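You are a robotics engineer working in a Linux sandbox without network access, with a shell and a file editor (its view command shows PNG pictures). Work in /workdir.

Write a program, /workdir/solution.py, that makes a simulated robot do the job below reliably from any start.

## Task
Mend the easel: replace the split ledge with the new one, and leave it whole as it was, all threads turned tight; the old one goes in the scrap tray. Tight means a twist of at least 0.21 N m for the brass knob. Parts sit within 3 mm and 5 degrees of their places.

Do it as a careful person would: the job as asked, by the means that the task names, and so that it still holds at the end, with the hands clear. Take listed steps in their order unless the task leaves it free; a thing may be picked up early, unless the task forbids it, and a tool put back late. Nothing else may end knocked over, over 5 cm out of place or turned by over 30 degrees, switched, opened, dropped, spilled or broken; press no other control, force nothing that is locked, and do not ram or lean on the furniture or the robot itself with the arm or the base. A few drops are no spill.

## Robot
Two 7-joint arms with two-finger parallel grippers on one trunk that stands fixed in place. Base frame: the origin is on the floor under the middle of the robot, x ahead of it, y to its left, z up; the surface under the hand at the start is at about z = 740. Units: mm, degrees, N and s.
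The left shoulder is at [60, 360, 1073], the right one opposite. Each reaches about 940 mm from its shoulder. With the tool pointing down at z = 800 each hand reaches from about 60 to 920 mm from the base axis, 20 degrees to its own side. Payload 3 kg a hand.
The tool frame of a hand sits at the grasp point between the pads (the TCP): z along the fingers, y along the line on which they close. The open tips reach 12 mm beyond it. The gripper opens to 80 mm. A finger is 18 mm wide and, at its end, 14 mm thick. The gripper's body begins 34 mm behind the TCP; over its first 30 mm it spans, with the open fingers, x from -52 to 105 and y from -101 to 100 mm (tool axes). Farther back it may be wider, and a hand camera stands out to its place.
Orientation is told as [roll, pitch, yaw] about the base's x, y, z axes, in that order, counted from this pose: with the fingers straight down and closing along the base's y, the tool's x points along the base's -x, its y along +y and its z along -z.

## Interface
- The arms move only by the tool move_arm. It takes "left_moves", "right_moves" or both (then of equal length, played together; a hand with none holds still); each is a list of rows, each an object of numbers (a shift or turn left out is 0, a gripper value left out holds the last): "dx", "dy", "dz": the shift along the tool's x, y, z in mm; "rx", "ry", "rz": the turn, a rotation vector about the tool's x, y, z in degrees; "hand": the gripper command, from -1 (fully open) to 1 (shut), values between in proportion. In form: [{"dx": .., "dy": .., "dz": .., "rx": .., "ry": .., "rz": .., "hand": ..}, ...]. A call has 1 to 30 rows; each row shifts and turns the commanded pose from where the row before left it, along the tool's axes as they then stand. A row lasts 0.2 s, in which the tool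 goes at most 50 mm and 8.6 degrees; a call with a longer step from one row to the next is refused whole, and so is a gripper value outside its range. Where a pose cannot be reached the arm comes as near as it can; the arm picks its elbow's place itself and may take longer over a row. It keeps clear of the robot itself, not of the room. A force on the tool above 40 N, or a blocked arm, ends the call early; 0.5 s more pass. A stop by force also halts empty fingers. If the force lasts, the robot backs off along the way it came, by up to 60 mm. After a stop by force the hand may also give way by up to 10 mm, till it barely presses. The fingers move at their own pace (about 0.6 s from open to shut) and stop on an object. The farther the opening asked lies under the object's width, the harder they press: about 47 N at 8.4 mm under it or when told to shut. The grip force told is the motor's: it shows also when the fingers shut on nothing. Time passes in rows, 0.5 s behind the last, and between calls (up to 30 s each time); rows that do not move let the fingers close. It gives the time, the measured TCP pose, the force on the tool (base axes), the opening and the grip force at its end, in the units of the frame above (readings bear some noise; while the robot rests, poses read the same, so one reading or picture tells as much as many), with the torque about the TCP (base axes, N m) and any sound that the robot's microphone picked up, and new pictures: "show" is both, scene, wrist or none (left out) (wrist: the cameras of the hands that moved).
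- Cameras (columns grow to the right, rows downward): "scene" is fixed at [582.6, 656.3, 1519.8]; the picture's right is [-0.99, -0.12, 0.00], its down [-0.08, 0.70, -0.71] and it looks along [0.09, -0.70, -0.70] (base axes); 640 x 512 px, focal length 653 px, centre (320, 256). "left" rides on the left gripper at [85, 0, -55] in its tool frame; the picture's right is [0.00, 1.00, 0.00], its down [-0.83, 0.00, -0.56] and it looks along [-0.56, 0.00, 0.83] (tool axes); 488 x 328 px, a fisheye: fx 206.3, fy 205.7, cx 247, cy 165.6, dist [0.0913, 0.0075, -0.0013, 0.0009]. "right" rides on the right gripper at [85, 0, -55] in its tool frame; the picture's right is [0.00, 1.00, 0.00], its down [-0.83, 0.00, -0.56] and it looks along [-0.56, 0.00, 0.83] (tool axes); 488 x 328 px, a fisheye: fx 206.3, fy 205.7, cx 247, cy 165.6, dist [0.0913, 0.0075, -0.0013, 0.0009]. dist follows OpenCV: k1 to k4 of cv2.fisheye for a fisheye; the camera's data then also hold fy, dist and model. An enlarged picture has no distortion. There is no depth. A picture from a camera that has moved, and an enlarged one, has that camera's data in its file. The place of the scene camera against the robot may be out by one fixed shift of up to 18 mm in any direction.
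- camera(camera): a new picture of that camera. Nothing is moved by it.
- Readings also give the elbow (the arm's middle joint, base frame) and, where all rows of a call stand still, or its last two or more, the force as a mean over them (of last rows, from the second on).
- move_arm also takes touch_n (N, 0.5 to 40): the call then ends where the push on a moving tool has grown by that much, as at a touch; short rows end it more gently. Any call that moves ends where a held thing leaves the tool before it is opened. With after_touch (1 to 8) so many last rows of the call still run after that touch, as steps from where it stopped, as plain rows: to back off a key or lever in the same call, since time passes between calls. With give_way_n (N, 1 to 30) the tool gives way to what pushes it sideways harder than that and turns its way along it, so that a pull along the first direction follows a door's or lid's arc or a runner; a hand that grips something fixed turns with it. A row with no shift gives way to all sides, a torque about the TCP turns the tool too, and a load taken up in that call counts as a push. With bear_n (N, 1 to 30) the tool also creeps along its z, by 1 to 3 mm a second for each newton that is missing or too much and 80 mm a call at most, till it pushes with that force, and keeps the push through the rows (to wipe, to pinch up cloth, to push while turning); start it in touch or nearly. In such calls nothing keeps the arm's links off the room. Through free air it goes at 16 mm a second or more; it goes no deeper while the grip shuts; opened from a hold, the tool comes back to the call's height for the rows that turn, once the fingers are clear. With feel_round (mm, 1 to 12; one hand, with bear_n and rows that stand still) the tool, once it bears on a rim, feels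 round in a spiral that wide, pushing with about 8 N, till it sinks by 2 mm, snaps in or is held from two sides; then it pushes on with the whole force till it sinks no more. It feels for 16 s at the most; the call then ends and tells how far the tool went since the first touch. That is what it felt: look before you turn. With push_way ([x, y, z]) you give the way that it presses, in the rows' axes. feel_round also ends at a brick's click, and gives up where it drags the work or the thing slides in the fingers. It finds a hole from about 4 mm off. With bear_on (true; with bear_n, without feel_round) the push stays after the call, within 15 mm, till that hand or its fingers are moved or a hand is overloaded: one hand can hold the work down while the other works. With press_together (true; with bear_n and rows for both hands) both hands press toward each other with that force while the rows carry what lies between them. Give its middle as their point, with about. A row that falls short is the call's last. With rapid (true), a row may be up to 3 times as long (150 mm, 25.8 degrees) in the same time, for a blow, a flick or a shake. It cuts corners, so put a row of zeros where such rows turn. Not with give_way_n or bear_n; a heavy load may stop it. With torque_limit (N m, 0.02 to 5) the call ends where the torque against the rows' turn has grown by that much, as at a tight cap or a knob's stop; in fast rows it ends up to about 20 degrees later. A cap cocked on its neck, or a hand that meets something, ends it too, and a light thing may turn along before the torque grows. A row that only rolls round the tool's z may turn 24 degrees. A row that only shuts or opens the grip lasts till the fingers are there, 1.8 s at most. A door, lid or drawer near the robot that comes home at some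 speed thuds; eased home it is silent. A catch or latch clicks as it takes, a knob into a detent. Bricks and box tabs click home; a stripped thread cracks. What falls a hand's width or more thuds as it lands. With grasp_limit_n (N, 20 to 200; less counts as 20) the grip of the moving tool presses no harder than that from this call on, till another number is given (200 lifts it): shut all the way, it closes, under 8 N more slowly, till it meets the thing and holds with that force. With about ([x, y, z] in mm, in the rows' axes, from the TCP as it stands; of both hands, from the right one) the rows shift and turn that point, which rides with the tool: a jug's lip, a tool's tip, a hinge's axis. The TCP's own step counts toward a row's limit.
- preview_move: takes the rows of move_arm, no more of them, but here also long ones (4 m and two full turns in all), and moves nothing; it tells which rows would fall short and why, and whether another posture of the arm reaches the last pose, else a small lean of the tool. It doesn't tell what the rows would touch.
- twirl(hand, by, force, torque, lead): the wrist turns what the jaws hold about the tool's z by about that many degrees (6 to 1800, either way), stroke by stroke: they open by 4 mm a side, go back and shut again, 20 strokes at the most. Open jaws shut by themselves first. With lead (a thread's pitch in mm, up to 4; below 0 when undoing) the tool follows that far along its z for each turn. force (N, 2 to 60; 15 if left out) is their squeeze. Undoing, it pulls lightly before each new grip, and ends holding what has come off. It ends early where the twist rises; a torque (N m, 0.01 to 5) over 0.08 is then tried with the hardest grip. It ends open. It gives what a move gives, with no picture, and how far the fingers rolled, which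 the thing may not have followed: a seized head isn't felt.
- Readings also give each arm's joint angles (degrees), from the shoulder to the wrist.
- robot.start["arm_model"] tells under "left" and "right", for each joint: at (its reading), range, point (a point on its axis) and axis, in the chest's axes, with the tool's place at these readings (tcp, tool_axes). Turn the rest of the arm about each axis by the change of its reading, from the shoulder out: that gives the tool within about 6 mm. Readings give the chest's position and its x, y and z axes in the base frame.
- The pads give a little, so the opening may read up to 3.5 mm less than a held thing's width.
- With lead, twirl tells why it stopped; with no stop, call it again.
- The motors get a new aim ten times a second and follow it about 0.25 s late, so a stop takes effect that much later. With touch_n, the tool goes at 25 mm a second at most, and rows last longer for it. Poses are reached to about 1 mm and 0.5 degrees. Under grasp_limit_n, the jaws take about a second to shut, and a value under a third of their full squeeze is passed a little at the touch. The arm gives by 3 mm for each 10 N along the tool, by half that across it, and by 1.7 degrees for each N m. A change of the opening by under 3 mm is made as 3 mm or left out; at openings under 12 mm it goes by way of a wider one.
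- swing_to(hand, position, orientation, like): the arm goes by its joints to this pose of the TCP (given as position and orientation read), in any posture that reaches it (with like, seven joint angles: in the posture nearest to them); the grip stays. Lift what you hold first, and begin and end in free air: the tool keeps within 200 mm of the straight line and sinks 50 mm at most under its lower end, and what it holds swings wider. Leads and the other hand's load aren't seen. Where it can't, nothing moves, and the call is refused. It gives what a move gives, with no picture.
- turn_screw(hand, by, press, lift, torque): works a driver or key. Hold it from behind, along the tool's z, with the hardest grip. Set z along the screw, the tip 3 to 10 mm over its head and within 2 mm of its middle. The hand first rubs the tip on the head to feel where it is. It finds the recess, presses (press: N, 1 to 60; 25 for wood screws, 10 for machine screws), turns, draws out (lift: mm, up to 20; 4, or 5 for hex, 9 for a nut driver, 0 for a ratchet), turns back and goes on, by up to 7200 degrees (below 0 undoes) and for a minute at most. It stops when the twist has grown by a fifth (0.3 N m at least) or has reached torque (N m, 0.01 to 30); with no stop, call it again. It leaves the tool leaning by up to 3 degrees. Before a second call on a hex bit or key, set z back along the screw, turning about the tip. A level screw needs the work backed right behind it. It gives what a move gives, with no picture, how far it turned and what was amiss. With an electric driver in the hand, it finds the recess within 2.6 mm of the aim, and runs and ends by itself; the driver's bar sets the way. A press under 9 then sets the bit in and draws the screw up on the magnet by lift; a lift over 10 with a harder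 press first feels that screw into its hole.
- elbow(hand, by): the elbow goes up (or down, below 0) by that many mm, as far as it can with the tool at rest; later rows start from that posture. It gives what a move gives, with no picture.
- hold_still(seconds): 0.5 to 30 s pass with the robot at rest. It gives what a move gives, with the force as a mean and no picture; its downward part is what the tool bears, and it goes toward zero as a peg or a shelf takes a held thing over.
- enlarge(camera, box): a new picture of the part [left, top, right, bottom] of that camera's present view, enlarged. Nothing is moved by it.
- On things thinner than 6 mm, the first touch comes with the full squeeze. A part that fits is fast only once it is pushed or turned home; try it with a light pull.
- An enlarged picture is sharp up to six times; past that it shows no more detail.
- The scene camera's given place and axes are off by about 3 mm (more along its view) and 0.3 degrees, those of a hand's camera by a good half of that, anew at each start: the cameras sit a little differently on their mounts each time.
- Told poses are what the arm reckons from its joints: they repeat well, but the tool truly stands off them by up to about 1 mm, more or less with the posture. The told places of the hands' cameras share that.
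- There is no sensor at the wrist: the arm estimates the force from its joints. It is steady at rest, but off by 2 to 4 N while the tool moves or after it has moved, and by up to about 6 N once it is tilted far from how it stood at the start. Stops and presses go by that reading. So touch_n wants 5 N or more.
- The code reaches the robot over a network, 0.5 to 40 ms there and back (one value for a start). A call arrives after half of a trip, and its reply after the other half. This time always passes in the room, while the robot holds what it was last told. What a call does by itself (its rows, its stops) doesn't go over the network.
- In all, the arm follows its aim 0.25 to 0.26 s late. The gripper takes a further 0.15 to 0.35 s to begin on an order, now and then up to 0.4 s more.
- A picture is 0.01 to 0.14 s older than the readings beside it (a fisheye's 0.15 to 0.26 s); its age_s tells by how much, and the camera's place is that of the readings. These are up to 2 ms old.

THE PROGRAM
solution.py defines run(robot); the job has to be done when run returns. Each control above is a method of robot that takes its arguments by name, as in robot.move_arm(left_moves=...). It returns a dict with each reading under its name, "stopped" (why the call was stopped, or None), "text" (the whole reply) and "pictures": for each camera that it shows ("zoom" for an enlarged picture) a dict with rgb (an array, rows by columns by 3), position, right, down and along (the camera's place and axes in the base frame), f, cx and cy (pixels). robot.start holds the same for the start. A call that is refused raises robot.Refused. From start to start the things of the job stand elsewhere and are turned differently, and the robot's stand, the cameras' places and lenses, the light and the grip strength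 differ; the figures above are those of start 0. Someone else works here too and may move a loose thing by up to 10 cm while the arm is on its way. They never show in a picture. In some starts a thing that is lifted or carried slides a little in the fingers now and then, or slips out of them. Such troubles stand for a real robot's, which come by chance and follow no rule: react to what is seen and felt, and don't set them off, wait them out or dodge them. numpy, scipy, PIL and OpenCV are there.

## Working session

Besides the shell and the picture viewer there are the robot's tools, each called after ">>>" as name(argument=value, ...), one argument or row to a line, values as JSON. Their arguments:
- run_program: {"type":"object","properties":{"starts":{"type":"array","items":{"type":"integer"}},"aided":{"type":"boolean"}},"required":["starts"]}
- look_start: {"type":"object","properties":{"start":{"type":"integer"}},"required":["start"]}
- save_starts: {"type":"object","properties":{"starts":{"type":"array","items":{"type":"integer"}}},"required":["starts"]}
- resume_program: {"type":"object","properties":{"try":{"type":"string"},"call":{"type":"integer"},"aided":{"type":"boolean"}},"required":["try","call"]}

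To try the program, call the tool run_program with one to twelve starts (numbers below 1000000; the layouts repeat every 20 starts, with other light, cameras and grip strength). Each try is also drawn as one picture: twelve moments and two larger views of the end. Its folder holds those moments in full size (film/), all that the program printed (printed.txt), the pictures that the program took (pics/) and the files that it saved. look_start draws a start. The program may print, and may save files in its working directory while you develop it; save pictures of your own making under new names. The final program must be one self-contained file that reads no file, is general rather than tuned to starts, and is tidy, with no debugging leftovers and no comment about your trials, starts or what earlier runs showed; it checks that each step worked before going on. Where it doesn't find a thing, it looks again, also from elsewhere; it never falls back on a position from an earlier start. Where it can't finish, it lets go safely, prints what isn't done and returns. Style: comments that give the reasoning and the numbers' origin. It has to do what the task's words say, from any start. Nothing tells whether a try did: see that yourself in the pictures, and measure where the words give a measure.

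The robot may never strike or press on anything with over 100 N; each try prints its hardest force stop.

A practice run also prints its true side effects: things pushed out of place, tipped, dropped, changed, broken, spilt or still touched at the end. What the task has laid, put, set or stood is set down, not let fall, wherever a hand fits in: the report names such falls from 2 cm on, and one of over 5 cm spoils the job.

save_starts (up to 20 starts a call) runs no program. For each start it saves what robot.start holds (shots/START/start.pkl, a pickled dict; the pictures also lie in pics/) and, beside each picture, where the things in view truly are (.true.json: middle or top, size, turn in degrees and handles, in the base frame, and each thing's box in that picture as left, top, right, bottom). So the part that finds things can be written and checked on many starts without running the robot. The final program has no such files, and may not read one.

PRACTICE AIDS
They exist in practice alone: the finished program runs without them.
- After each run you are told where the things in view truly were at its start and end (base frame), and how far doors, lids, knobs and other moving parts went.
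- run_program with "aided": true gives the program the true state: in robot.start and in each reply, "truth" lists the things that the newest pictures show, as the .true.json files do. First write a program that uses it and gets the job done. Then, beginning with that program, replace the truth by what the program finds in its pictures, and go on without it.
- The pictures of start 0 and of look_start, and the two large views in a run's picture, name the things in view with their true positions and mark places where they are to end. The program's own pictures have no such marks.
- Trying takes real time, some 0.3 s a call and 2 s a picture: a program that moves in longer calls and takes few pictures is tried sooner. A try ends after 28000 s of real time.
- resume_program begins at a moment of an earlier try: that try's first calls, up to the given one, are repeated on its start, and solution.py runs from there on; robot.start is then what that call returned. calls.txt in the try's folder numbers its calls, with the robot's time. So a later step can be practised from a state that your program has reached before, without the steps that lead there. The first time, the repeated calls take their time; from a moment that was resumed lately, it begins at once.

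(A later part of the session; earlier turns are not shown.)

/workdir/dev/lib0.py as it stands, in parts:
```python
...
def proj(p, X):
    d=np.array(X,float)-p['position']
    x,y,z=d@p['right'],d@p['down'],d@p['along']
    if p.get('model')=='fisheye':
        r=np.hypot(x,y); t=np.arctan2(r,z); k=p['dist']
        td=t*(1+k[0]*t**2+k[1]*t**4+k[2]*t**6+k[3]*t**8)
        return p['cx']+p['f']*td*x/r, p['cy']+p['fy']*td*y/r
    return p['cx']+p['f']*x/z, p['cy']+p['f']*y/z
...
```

View /workdir/dev/m.png

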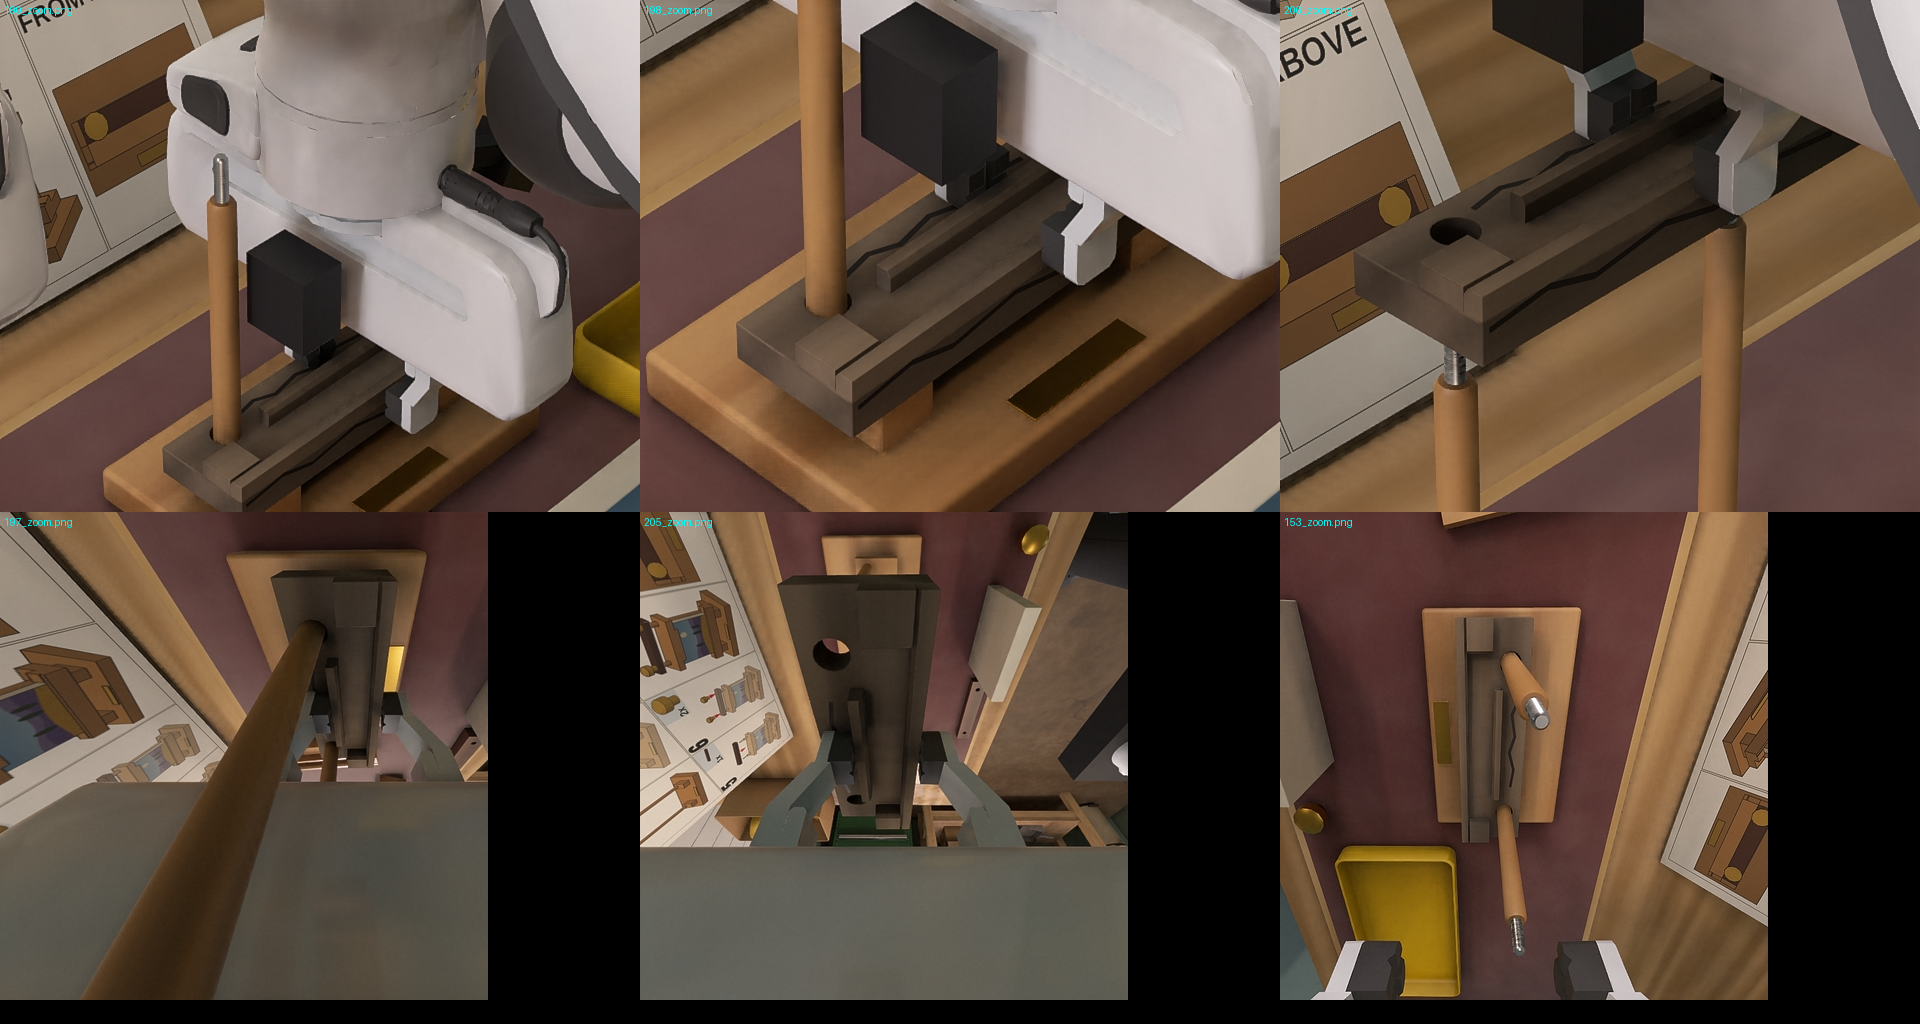

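```bash
cd /workdir; mkdir -p src; cat > src/10_geometry.py <<'EOF'
import cv2
import numpy as np
from scipy.spatial.transform import Rotation

# ---------------------------------------------------------------------------
# Poses are 4x4 matrices in mm; angles are in degrees.
# ---------------------------------------------------------------------------


def pose(at=(0, 0, 0), yaw=0.0, turn=None):
    T = np.eye(4)
    T[:3, :3] = Rotation.from_rotvec([0, 0, yaw] if turn is None else turn, degrees=True).as_matrix()
    T[:3, 3] = at
    return T


def inv(T):
    out = np.eye(4)
    out[:3, :3] = T[:3, :3].T
    out[:3, 3] = -T[:3, :3].T @ T[:3, 3]
    return out


def apply(T, points):
    return np.asarray(points, float) @ T[:3, :3].T + T[:3, 3]


def turn_of(T):
    return Rotation.from_matrix(T[:3, :3]).as_rotvec(degrees=True)


def yaw_of(T):
    """Heading of a part, from its long (y) axis."""
    return np.degrees(np.arctan2(-T[0, 1], T[1, 1]))


def tilt_of(T):
    return np.degrees(np.arccos(np.clip(T[2, 2], -1, 1)))


def wrap(angle):
    return (angle + 180) % 360 - 180


def shifted(T, by):
    return pose(by) @ T


def norm(v):
    return np.linalg.norm(v, axis=-1)


class Shape:
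    """A solid of boxes (x0, x1, y0, y1, z0, z1) and upright posts (x, y, r, z0, z1).

    Holes are given like posts and only add their rims to the outline.
    """

    def __init__(self, boxes=(), posts=(), holes=(), spacing=2.0):
        self.boxes = np.array(boxes, float).reshape(-1, 3, 2)
        self.posts = np.array(posts, float).reshape(-1, 5)
        self.spacing = spacing
        points, tangents = [], []
        for box in self.boxes:
            for axis in range(3):
                a, b = [k for k in range(3) if k != axis]
                for i in range(2):
                    for j in range(2):
                        run = self._spread(*box[axis])
                        P = np.zeros((len(run), 3))
                        P[:, axis], P[:, a], P[:, b] = run, box[a, i], box[b, j]
                        # A crease has solid in one or three of the four quarters round it.
                        solid = sum(self.contains(P + 0.05 * (s * np.eye(3)[a] + t * np.eye(3)[b]))
                                    for s in (-1, 1) for t in (-1, 1))
                        P = P[solid % 2 == 1]
                        points.append(P)
                        tangents.append(np.tile(np.eye(3)[axis], (len(P), 1)))
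        for x, y, r, z0, z1 in [*self.posts, *holes]:
            angle = self._spread(0, 2 * np.pi * r, 0.75) / r
            c, s = np.cos(angle), np.sin(angle)
            for z in (z0, z1):
                points.append(np.c_[x + r * c, y + r * s, 0 * c + z])
                tangents.append(np.c_[-s, c, 0 * c])
        self.points, self.tangents = np.vstack(points), np.vstack(tangents)
        self.low, self.high = self.points.min(0), self.points.max(0)
        self.middle = (self.low + self.high) / 2

    def _spread(self, start, end, density=1.0):
        n = max(1, int((end - start) / (self.spacing * density)))
        return start + (np.arange(n) + 0.5) * (end - start) / n

    def contains(self, P):
        inside = np.zeros(len(P), bool)
        for box in self.boxes:
            inside |= ((P > box[:, 0]) & (P < box[:, 1])).all(1)
        for x, y, r, z0, z1 in self.posts:
            inside |= (norm(P[:, :2] - (x, y)) < r) & (P[:, 2] > z0) & (P[:, 2] < z1)
        return inside.astype(int)

    def distance(self, P):
        """Least distance from any of the points to the solid (0 inside)."""
        gaps = [norm(np.maximum(np.maximum(box[:, 0] - P, P - box[:, 1]), 0)).min() for box in self.boxes]
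        for x, y, r, z0, z1 in self.posts:
            radial = np.maximum(norm(P[:, :2] - (x, y)) - r, 0)
            gaps.append(np.hypot(radial, np.maximum(np.maximum(z0 - P[:, 2], P[:, 2] - z1), 0)).min())
        return min(gaps)

    def hides(self, P, eye, margin):
        """Which of the points the solid, grown by the margin, hides from the eye."""
        ray = eye - P
        ray = np.where(np.abs(ray) < 1e-9, 1e-9, ray)
        hidden = np.zeros(len(P), bool)
        for box in self.boxes:
            t0, t1 = (box[:, 0] - margin - P) / ray, (box[:, 1] + margin - P) / ray
            hidden |= np.maximum(np.minimum(t0, t1).max(1), 0) < np.minimum(np.maximum(t0, t1).min(1), 1)
        for x, y, r, z0, z1 in self.posts:
            offset = P[:, :2] - (x, y)
            a = (ray[:, :2] ** 2).sum(1)
            b = (offset * ray[:, :2]).sum(1)
            square = b * b - a * ((offset ** 2).sum(1) - (r + margin) ** 2)
            root = np.sqrt(np.maximum(square, 0))
            t0, t1 = (z0 - margin - P[:, 2]) / ray[:, 2], (z1 + margin - P[:, 2]) / ray[:, 2]
            enter = np.maximum(np.maximum((-b - root) / a, np.minimum(t0, t1)), 0)
            leave = np.minimum(np.minimum((-b + root) / a, np.maximum(t0, t1)), 1)
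            hidden |= (square > 0) & (enter < leave)
        return hidden

    def outline(self, eye):
        """The edge points, with their directions, that an eye at this place sees."""
        points, tangents = [self.points], [self.tangents]
        for x, y, r, z0, z1 in self.posts:
            away = eye[:2] - (x, y)
            spread = np.arccos(min(r / max(norm(away), 1e-6), 1.0))
            z = self._spread(z0, z1, 0.75)
            for angle in np.arctan2(away[1], away[0]) + np.array([-spread, spread]):
                points.append(np.c_[0 * z + x + r * np.cos(angle), 0 * z + y + r * np.sin(angle), z])
                tangents.append(np.tile([0.0, 0.0, 1.0], (len(z), 1)))
        points, tangents = np.vstack(points), np.vstack(tangents)
        seen = ~self.hides(points, eye, -0.05)
        return points[seen], tangents[seen]


EOF
cat > src/20_parts.py <<'EOF'
# ---------------------------------------------------------------------------
# The parts, measured in enlarged pictures. Each has its origin on its
# underside midway between the rods; x points to the easel's back, y along it.
# ---------------------------------------------------------------------------
ROD_Y = 55.0


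def both(make):
    return [make(side) for side in (-1, 1)]


def span(side, near, far):
    return sorted((side * near, side * far))


FOOT = Shape(boxes=[(-59, 49, -84, 84, 0, 15)] + both(lambda s: (-28, 12, *span(s, 45, 65), 15, 36)))
RODS = Shape(posts=both(lambda s: (0, s * ROD_Y, 6, 36, 171)) + both(lambda s: (0, s * ROD_Y, 3, 171, 192)))
LEDGE = Shape(boxes=[(-35, 13, -80, 80, 0, 14), (-35, -29, -80, 80, 14, 22), (-10, -5, -40, 40, 14, 22)]
              + both(lambda s: (-29, -10, *span(s, 62, 80), 14, 22)),
              holes=both(lambda s: (0, s * ROD_Y, 7, 0, 14)))
CANVAS = Shape(boxes=[(-8, 8, -60, 60, 0, 90)])
HOLDER = Shape(boxes=[(-35, 13, -72, 72, 0, 14), (-35, -30, -45, 45, -7, 0)],
               holes=both(lambda s: (0, s * ROD_Y, 7, 0, 14)))
CROWN = Shape(boxes=[(-12, 12, -72, 72, 0, 12)], holes=both(lambda s: (0, s * ROD_Y, 3.75, 0, 12)))
KNOB = Shape(posts=[(0, 0, 8, 0, 12), (0, 0, 13.8, 12, 22)], spacing=1.2)


EOF
cat > src/30_vision.py <<'EOF'
# ---------------------------------------------------------------------------
# Vision: a shape is found by laying its outline over the edges in pictures.
# ---------------------------------------------------------------------------


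class View:
    """One picture with its camera, and the shapes that may stand in its way."""

    def __init__(self, picture, blockers=(), correction=np.eye(4)):
        self.frame = np.eye(4)
        axes = np.column_stack([picture[k] for k in ("right", "down", "along")])
        self.frame[:3, :3] = Rotation.from_matrix(axes).as_matrix()
        self.frame[:3, 3] = picture["position"]
        self.frame = correction @ self.frame
        self.focal = np.array([picture["f"], picture.get("fy", picture["f"])])
        self.centre = np.array([picture["cx"], picture["cy"]])
        self.dist = picture["dist"] if picture.get("model") == "fisheye" else None
        self.rgb = np.asarray(picture["rgb"])
        self.size = np.array(self.rgb.shape[1::-1])
        self.blockers = list(blockers)
        self._edges = {}

    @property
    def eye(self):
        return self.frame[:3, 3]

    def project(self, points):
        """Pixel places, with pixel i reaching from i to i + 1."""
        local = (np.asarray(points, float) - self.eye) @ self.frame[:3, :3]
        if self.dist is None:
            return self.centre + self.focal * local[..., :2] / np.maximum(local[..., 2:], 1e-3)
        radius = np.maximum(norm(local[..., :2]), 1e-9)
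        angle = np.minimum(np.arctan2(radius, local[..., 2]), 1.7)
        bent = angle * (1 + sum(k * angle ** (2 * i + 2) for i, k in enumerate(self.dist)))
        return self.centre + self.focal * local[..., :2] * (bent / radius)[..., None]

    def scale(self, point):
        """Pixels to the mm at that point."""
        return self.focal[0] / norm(np.asarray(point) - self.eye)

    def shows(self, uv, border=3):
        return ((uv > border) & (uv < self.size - border)).all(-1)

    def free(self, points):
        seen = self.shows(self.project(points))
        for shape, T, margin in self.blockers:
            back = inv(T)
            seen &= ~shape.hides(apply(back, points), apply(back, self.eye), margin)
        return seen

    @staticmethod
    def sample(image, uv):
        flat = (uv.reshape(-1, 2) - 0.5).astype(np.float32)
        count = len(flat)
        flat = np.pad(flat, ((0, -count % 1024), (0, 0))).reshape(-1, 1024, 2)
        values = cv2.remap(image, flat, None, cv2.INTER_LINEAR, borderMode=cv2.BORDER_CONSTANT)
        return values.reshape(flat.size // 2, -1)[:count].reshape(*uv.shape[:-1], -1)

    def edges(self, blur):
        """The colour gradient's tensor (xx, xy, yy), in units of the picture's grain."""
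        blur = round(max(blur, 1.0) * 2) / 2
        if blur not in self._edges:
            # Logarithms make an edge as strong in the shade as in the light. Differences of
            # colour count double: they tell materials apart, and shadows hardly have any.
            r, g, b = cv2.split(np.log(cv2.GaussianBlur(self.rgb.astype(np.float32), (0, 0), blur) + 20))
            channels = cv2.merge([(r + g + b) / 3, 1.4 * (r - g), 1.4 * (g - b)])
            dx = cv2.Sobel(channels, cv2.CV_32F, 1, 0)
            dy = cv2.Sobel(channels, cv2.CV_32F, 0, 1)
            tensor = cv2.merge([(dx * dx).sum(2), (dx * dy).sum(2), (dy * dy).sum(2)])
            self._edges[blur] = tensor / max(np.median(tensor[..., 0] + tensor[..., 2]), 1e-6)
        return self._edges[blur]

    def across(self, uv, normal, blur):
        """Strength of the edge at uv across the normal, and that of a line crossing it."""
        xx, xy, yy = np.moveaxis(self.sample(self.edges(blur), uv), -1, 0)
        nx, ny = normal[..., 0], normal[..., 1]
        square = np.maximum(xx * nx * nx + 2 * xy * nx * ny + yy * ny * ny, 0)
        return np.sqrt(square), np.sqrt(np.maximum(xx + yy - square, 0))

    def normals(self, points, tangents):
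        uv = self.project(points)
        along = self.project(points + 0.3 * tangents) - uv
        along /= np.maximum(norm(along), 1e-9)[..., None]
        return uv, along[..., ::-1] * (-1, 1)

    def outline(self, model, T):
        """Visible edge points of the model (shapes with their poses in it), in the base frame."""
        placed = [(shape, T @ offset) for shape, offset in model]
        points, tangents = [], []
        for shape, at in placed:
            P, D = shape.outline(apply(inv(at), self.eye))
            P, D = apply(at, P), D @ at[:3, :3].T
            # An edge that runs almost toward the camera has no direction in the picture.
            sight = P - self.eye
            seen = self.free(P) & (np.abs((sight * D).sum(1)) < 0.97 * norm(sight))
            for other, there in placed:
                if there is not at:
                    seen &= ~other.hides(apply(inv(there), P), apply(inv(there), self.eye), -0.05)
            points.append(P[seen])
            tangents.append(D[seen])
        return np.vstack(points), np.vstack(tangents)


def alone(shape):
    return [(shape, np.eye(4))]


def edge_marks(view, points, tangents, reach):
    """For each outline point, where the likeliest edge within reach (mm) crosses its normal."""
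    uv, normal = view.normals(points, tangents)
    pixels = np.maximum(reach * view.focal[0] / norm(points - view.eye), 2.0)
    steps = np.linspace(-1, 1, 21)
    line = uv[:, None] + (pixels[:, None] * steps)[..., None] * normal[:, None]
    strength, crossing = view.across(line, normal[:, None], min(np.median(pixels) / 5, 2.0))
    peak = (strength[:, 1:-1] >= strength[:, :-2]) & (strength[:, 1:-1] > strength[:, 2:])
    clean = np.maximum(strength - 2 * crossing, 0)[:, 1:-1] * peak
    best = np.argmax(np.sqrt(clean) * np.exp(-steps[1:-1] ** 2), axis=1)
    row = np.arange(len(points))
    before, top, after = (strength[row, best + k] for k in range(3))
    fraction = np.clip(0.5 * (before - after) / np.minimum(before - 2 * top + after, -1e-6), -0.5, 0.5)
    offset = pixels * (steps[best + 1] + fraction * (steps[1] - steps[0]))
    weight = np.clip((clean[row, best] - 1.5) / 5, 0, 1)
    return uv + offset[:, None] * normal, normal, weight


def refine(model, T, views, freedom, reaches=(3.0, 2.0, 1.3, 0.9, 0.9)):
    """Least-squares fit of the model's pose to the edges near its outline.

    freedom: 6 x n, the allowed motions (shift, turn) about the model's origin, in base axes.
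    Returns the pose and the share of the outline that lies on an edge.
    """
    share = 0.0
    for reach in reaches:
        rows, errors, weights = [], [], []
        for view in views:
            points, tangents = view.outline(model, T)
            if len(points) == 0:
                continue
            marks, normal, weight = edge_marks(view, points, tangents, reach)
            uv = view.project(points)
            scale = view.focal[0] / norm(points - view.eye)
            slope = np.column_stack([((view.project(points + 0.1 * axis) - uv) * normal).sum(1) / 0.1
                                     for axis in np.eye(3)]) / scale[:, None]
            rows.append(np.hstack([slope, np.radians(np.cross(points - T[:3, 3], slope))]) @ freedom)
            errors.append(((marks - uv) * normal).sum(1) / scale)
            weights.append(weight)
        if sum(map(len, errors)) < 12:
            return T, 0.0
        A, error, weight = np.vstack(rows), np.concatenate(errors), np.concatenate(weights)
        step = np.zeros(A.shape[1])
        for width in reach * np.array([1.0, 0.6, 0.4, 0.3, 0.3]):
            w = weight / (1 + ((error - A @ step) / width) ** 2) ** 2
            step = np.linalg.solve(A.T @ (A * w[:, None]) + 0.3 * np.eye(len(step)), A.T @ (w * error))
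        motion = freedom @ step
        T = pose(T[:3, 3] + motion[:3], turn=motion[3:]) @ shifted(T, -T[:3, 3])
        share = float(np.mean(weight * (np.abs(error - A @ step) < 0.6 * reach)))
    return T, share


FREE = np.eye(6)
UPRIGHT = FREE[:, [0, 1, 2, 5]]
SLIDING = FREE[:, [0, 1, 5]]


EOF
cat > dev/v.py <<'EOF'
import json,glob,sys,os
from PIL import Image
for f in sorted(glob.glob('/workdir/src/[0-3]*.py')): exec(compile(open(f).read(),f,'exec'))
np.set_printoptions(precision=2,suppress=True,linewidth=170)
def load(f):
    if not os.path.exists(f): f='/workdir/runs/'+f
    p={k:np.array(v) if isinstance(v,list) else v for k,v in json.load(open(f.replace('.png','.json'))).items()}
    p['rgb']=np.array(Image.open(f).convert('RGB')); return p
def draw(view,items,k=2,crop=None):
    im=cv2.resize(view.rgb,None,fx=k,fy=k,interpolation=cv2.INTER_CUBIC)
    allp=[]
    for (model,T),col in zip(items,[(0,255,0),(0,255,255),(255,0,255),(255,255,0)]*4):
        P,D=view.outline(model,T)
        for u,v in view.project(P)*k: cv2.circle(im,(int((u-.5)*8),int((v-.5)*8)),6,col,-1,cv2.LINE_AA,3); allp.append((u,v))
    if crop and allp:
        a=np.maximum(np.min(allp,0)-crop,0).astype(int);b=(np.max(allp,0)+crop).astype(int); im=im[a[1]:b[1],a[0]:b[0]]
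    return im
def sheet(ims,cols=3,f='/workdir/dev/m.png'):
    rows=[ims[i:i+cols] for i in range(0,len(ims),cols)]
    W=max(sum(i.shape[1] for i in r) for r in rows);H=sum(max(i.shape[0] for i in r) for r in rows)
    o=np.zeros((H,W,3),np.uint8);y=0
    for r in rows:
        x=0
        for i in r: o[y:y+i.shape[0],x:x+i.shape[1]]=i;x+=i.shape[1]
        y+=max(i.shape[0] for i in r)
    Image.fromarray(o).save(f); print(o.shape)
def show(T): return f"{T[:3,3]} {turn_of(T)}"
EOF
cat > dev/t2.py <<'EOF'
from v import *
ims=[]
def go(f,model,T,bl=(),k=1.5,free=FREE,r=(6,4,3,2,1.3,.9,.9)):
    v=View(load(f),bl)
    T,_=refine(model,T,[v],FREE[:,:3],r)
    T,q=refine(model,T,[v],free); print(f,show(T),round(q,2)); ims.append(draw(v,[(model,T)],k,20)); return T
E=pose([672,36,749])
go('008_start8/pics/158_zoom.png',[(FOOT,np.eye(4)),(RODS,np.eye(4)),(LEDGE,pose([0,0,36]))],E,free=FREE[:,:3],r=(15,12,10,8,6,4,3,2))
go('002_start1/pics/004_zoom.png',alone(LEDGE),pose([662-1.5,224-11,749],-8+90) @pose([0,0,0]),free=UPRIGHT,r=(25,20,15,12,10,8,6,4,3,2))
go('008_start8/pics/155_zoom.png',[(FOOT,np.eye(4)),(RODS,np.eye(4)),(LEDGE,pose([0,0,36]))],E,k=2)
go('008_start8/pics/126_zoom.png',alone(HOLDER),pose([594,386,749],turn=[0,9,0]),k=2)
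sheet(ims,2)
EOF
cd dev; python3 t2.py
```

```text
008_start8/pics/158_zoom.png [683.35  27.02 740.52] [0. 0. 0.] 0.31
002_start1/pics/004_zoom.png [651.73 238.99 754.33] [ 0.    0.   81.85] 0.69
008_start8/pics/155_zoom.png [673.53  36.04 754.89] [ 0.48 -0.14  0.2 ] 0.7
008_start8/pics/126_zoom.png [594.86 386.   751.48] [0.44 8.43 0.29] 0.87
(1744, 1807, 3)
```

View /workdir/dev/m.png

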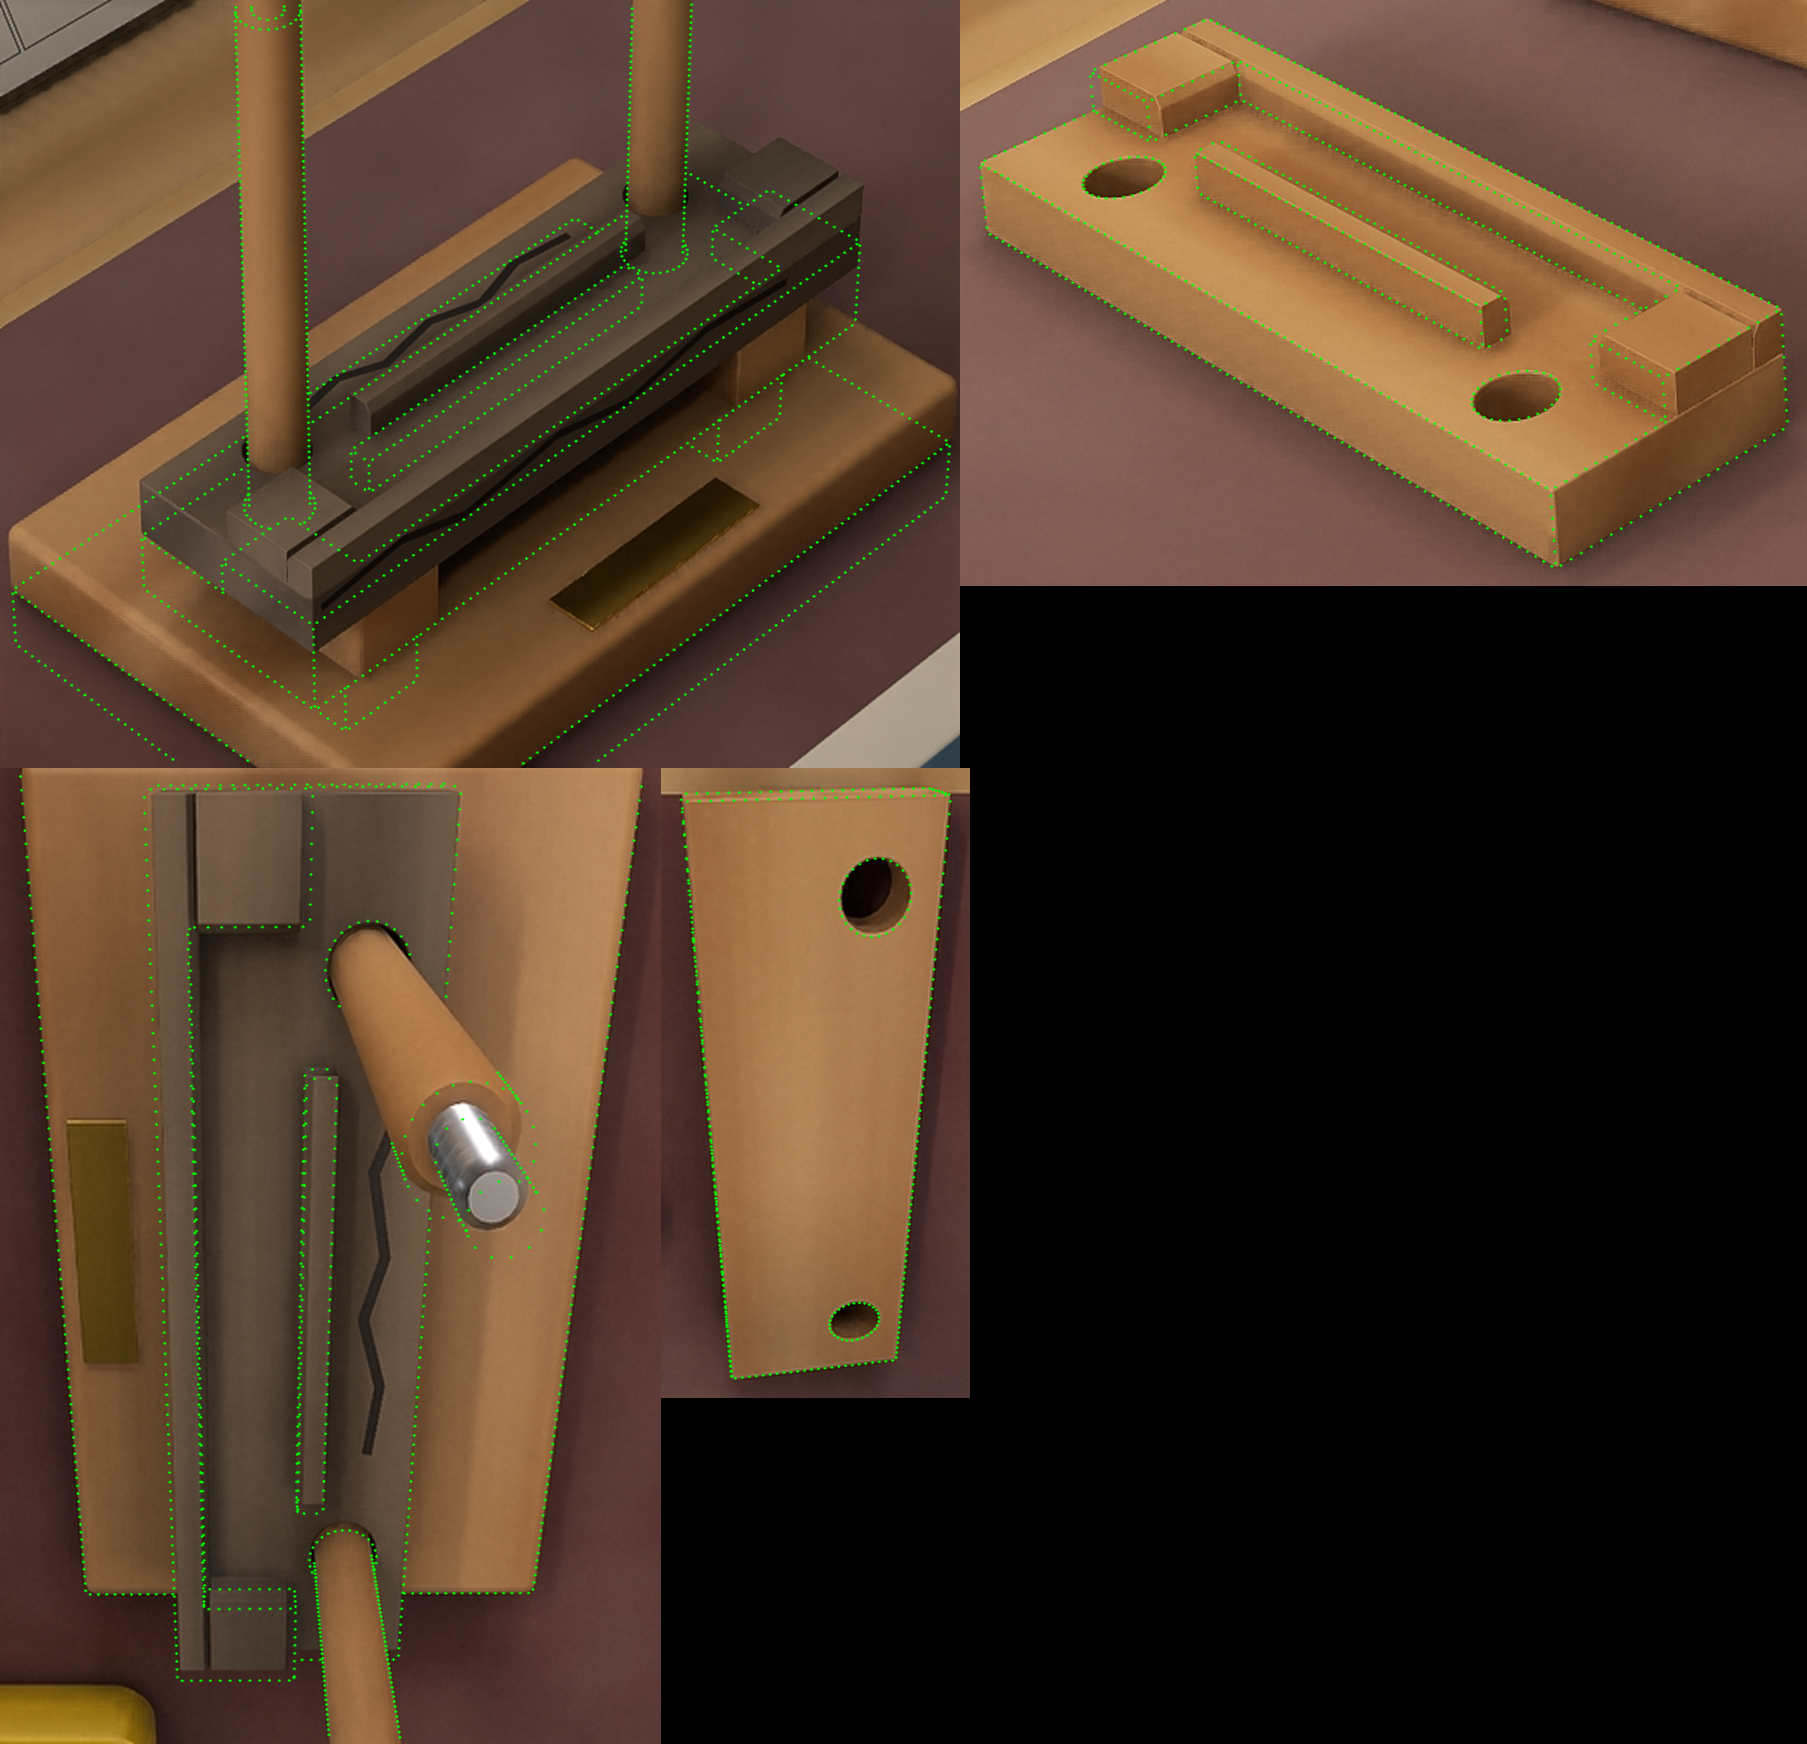

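```bash
cd /workdir; cat > dev/t3.py <<'EOF'
from v import *
P=dict(fx0=-60,fx1=50,fy=85,fz=16,bx0=-28,bx1=12,by0=45,by1=65,r=6,rz=171,sr=3,sz=192,
 lx0=-35,lx1=13,lip=-29.5,rb0=-10,rb1=-5,rby=40,ex=-12,ey=61.5,hr=7,lz=14,lt=22)
def build(p):
    F=Shape(boxes=[(p['fx0'],p['fx1'],-p['fy'],p['fy'],0,p['fz'])] + both(lambda s: (p['bx0'],p['bx1'], *span(s,p['by0'],p['by1']), p['fz'], 36)),spacing=3)
    R=Shape(posts=both(lambda s: (0, s * ROD_Y, p['r'], 36, p['rz'])) + both(lambda s: (0, s * ROD_Y, p['sr'], p['rz'], p['sz'])),spacing=3)
    L=Shape(boxes=[(p['lx0'],p['lx1'], -80, 80, 0, p['lz']), (p['lx0'],p['lip'], -80, 80, p['lz'],p['lt']), (p['rb0'],p['rb1'], -p['rby'],p['rby'],p['lz'],p['lt'])]
              + both(lambda s: (p['lip'],p['ex'], *span(s,p['ey'], 80),p['lz'],p['lt'])),holes=both(lambda s: (0, s * ROD_Y, p['hr'], 0, p['lz'])),spacing=3)
    return dict(e=[(F,np.eye(4)),(R,np.eye(4)),(L,pose([0,0,36]))],l=alone(L))
E=pose([672,36,749])
S=[['008_start8/pics/158_zoom.png','e',pose([683,27,755])],['008_start8/pics/159_zoom.png','e',pose([683,27,755])],['002_start1/pics/004_zoom.png','l',pose([651.7,239,754.3],81.85)],
['008_start8/pics/155_zoom.png','e',E],['008_start8/pics/153_zoom.png','e',E],['008_start8/pics/163_zoom.png','e',E]]
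M=build(P)
for s in S:
    s.append(View(load(s[0])))
    s[2],q=refine(M[s[1]],s[2],[s[3]],FREE[:,:3],(6,5,4,3,2,1.3)); s[2],q=refine(M[s[1]],s[2],[s[3]],UPRIGHT)
def score(p):
    M=build(p);t=0
    for f,k,T,v in S:
        a,d=v.outline(M[k],T); uv,n=v.normals(a,d); s,c=v.across(uv,n,1.5); t+=np.mean(np.sqrt(np.maximum(s-c,0)))
    return t
for it in range(3):
    for k in P:
        ds=np.arange(-8,8.1,1) if k[0]=='b' and it==0 else np.arange(-2,2.1,.5) if it==0 else np.arange(-.75,.76,.25)
        sc=[score({**P,k:P[k]+d}) for d in ds]; P[k]=float(P[k]+ds[np.argmax(sc)])
    M=build(P)
    for s in S: s[2],q=refine(M[s[1]],s[2],[s[3]],UPRIGHT); it==2 and print(s[0],show(s[2]),round(q,2))
    print(P)
sheet([draw(v,[(M[k],T)],1.4,10) for f,k,T,v in [S[0],S[1],S[3]]],3)
EOF
cd dev; time python3 t3.py
```

```text
{'fx0': -60.0, 'fx1': 50.0, 'fy': 85.0, 'fz': 16.5, 'bx0': -20.0, 'bx1': 4.0, 'by0': 37.0, 'by1': 66.0, 'r': 6.0, 'rz': 171.0, 'sr': 1.0, 'sz': 190.0, 'lx0': -35.0, 'lx1': 13.0, 'lip': -30.0, 'rb0': -9.5, 'rb1': -5.0, 'rby': 40.0, 'ex': -12.0, 'ey': 62.5, 'hr': 7.0, 'lz': 14.0, 'lt': 22.0}
{'fx0': -60.0, 'fx1': 50.0, 'fy': 85.0, 'fz': 16.5, 'bx0': -20.25, 'bx1': 3.75, 'by0': 36.75, 'by1': 66.0, 'r': 6.0, 'rz': 170.25, 'sr': 0.75, 'sz': 189.25, 'lx0': -35.0, 'lx1': 13.0, 'lip': -30.0, 'rb0': -9.5, 'rb1': -5.0, 'rby': 40.0, 'ex': -12.25, 'ey': 62.25, 'hr': 6.75, 'lz': 13.75, 'lt': 22.0}
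008_start8/pics/158_zoom.png [681.11  29.37 758.16] [0.   0.   0.23] 0.71
008_start8/pics/159_zoom.png [682.56  27.81 756.59] [0.   0.   0.07] 0.79
002_start1/pics/004_zoom.png [651.57 239.16 754.56] [ 0.    0.   81.88] 0.77
008_start8/pics/155_zoom.png [673.99  35.05 749.29] [0.   0.   0.08] 0.85
008_start8/pics/153_zoom.png [674.06  34.35 749.81] [ 0.    0.   -0.01] 0.69
008_start8/pics/163_zoom.png [674.03  37.43 750.32] [0.   0.   0.25] 0.65
{'fx0': -60.0, 'fx1': 49.75, 'fy': 85.0, 'fz': 16.5, 'bx0': -20.25, 'bx1': 4.5, 'by0': 36.0, 'by1': 66.0, 'r': 6.0, 'rz': 169.5, 'sr': 0.0, 'sz': 188.5, 'lx0': -35.0, 'lx1': 13.0, 'lip': -30.0, 'rb0': -9.5, 'rb1': -5.25, 'rby': 40.0, 'ex': -12.25, 'ey': 62.25, 'hr': 6.75, 'lz': 13.75, 'lt': 22.0}
(717, 2019, 3)/workdir/src/10_geometry.py:79: RuntimeWarning: invalid value encountered in divide
  angle = self._spread(0, 2 * np.pi * r, 0.75) / r

real	0m39.373s
user	0m35.333s
sys	0m4.234s
```

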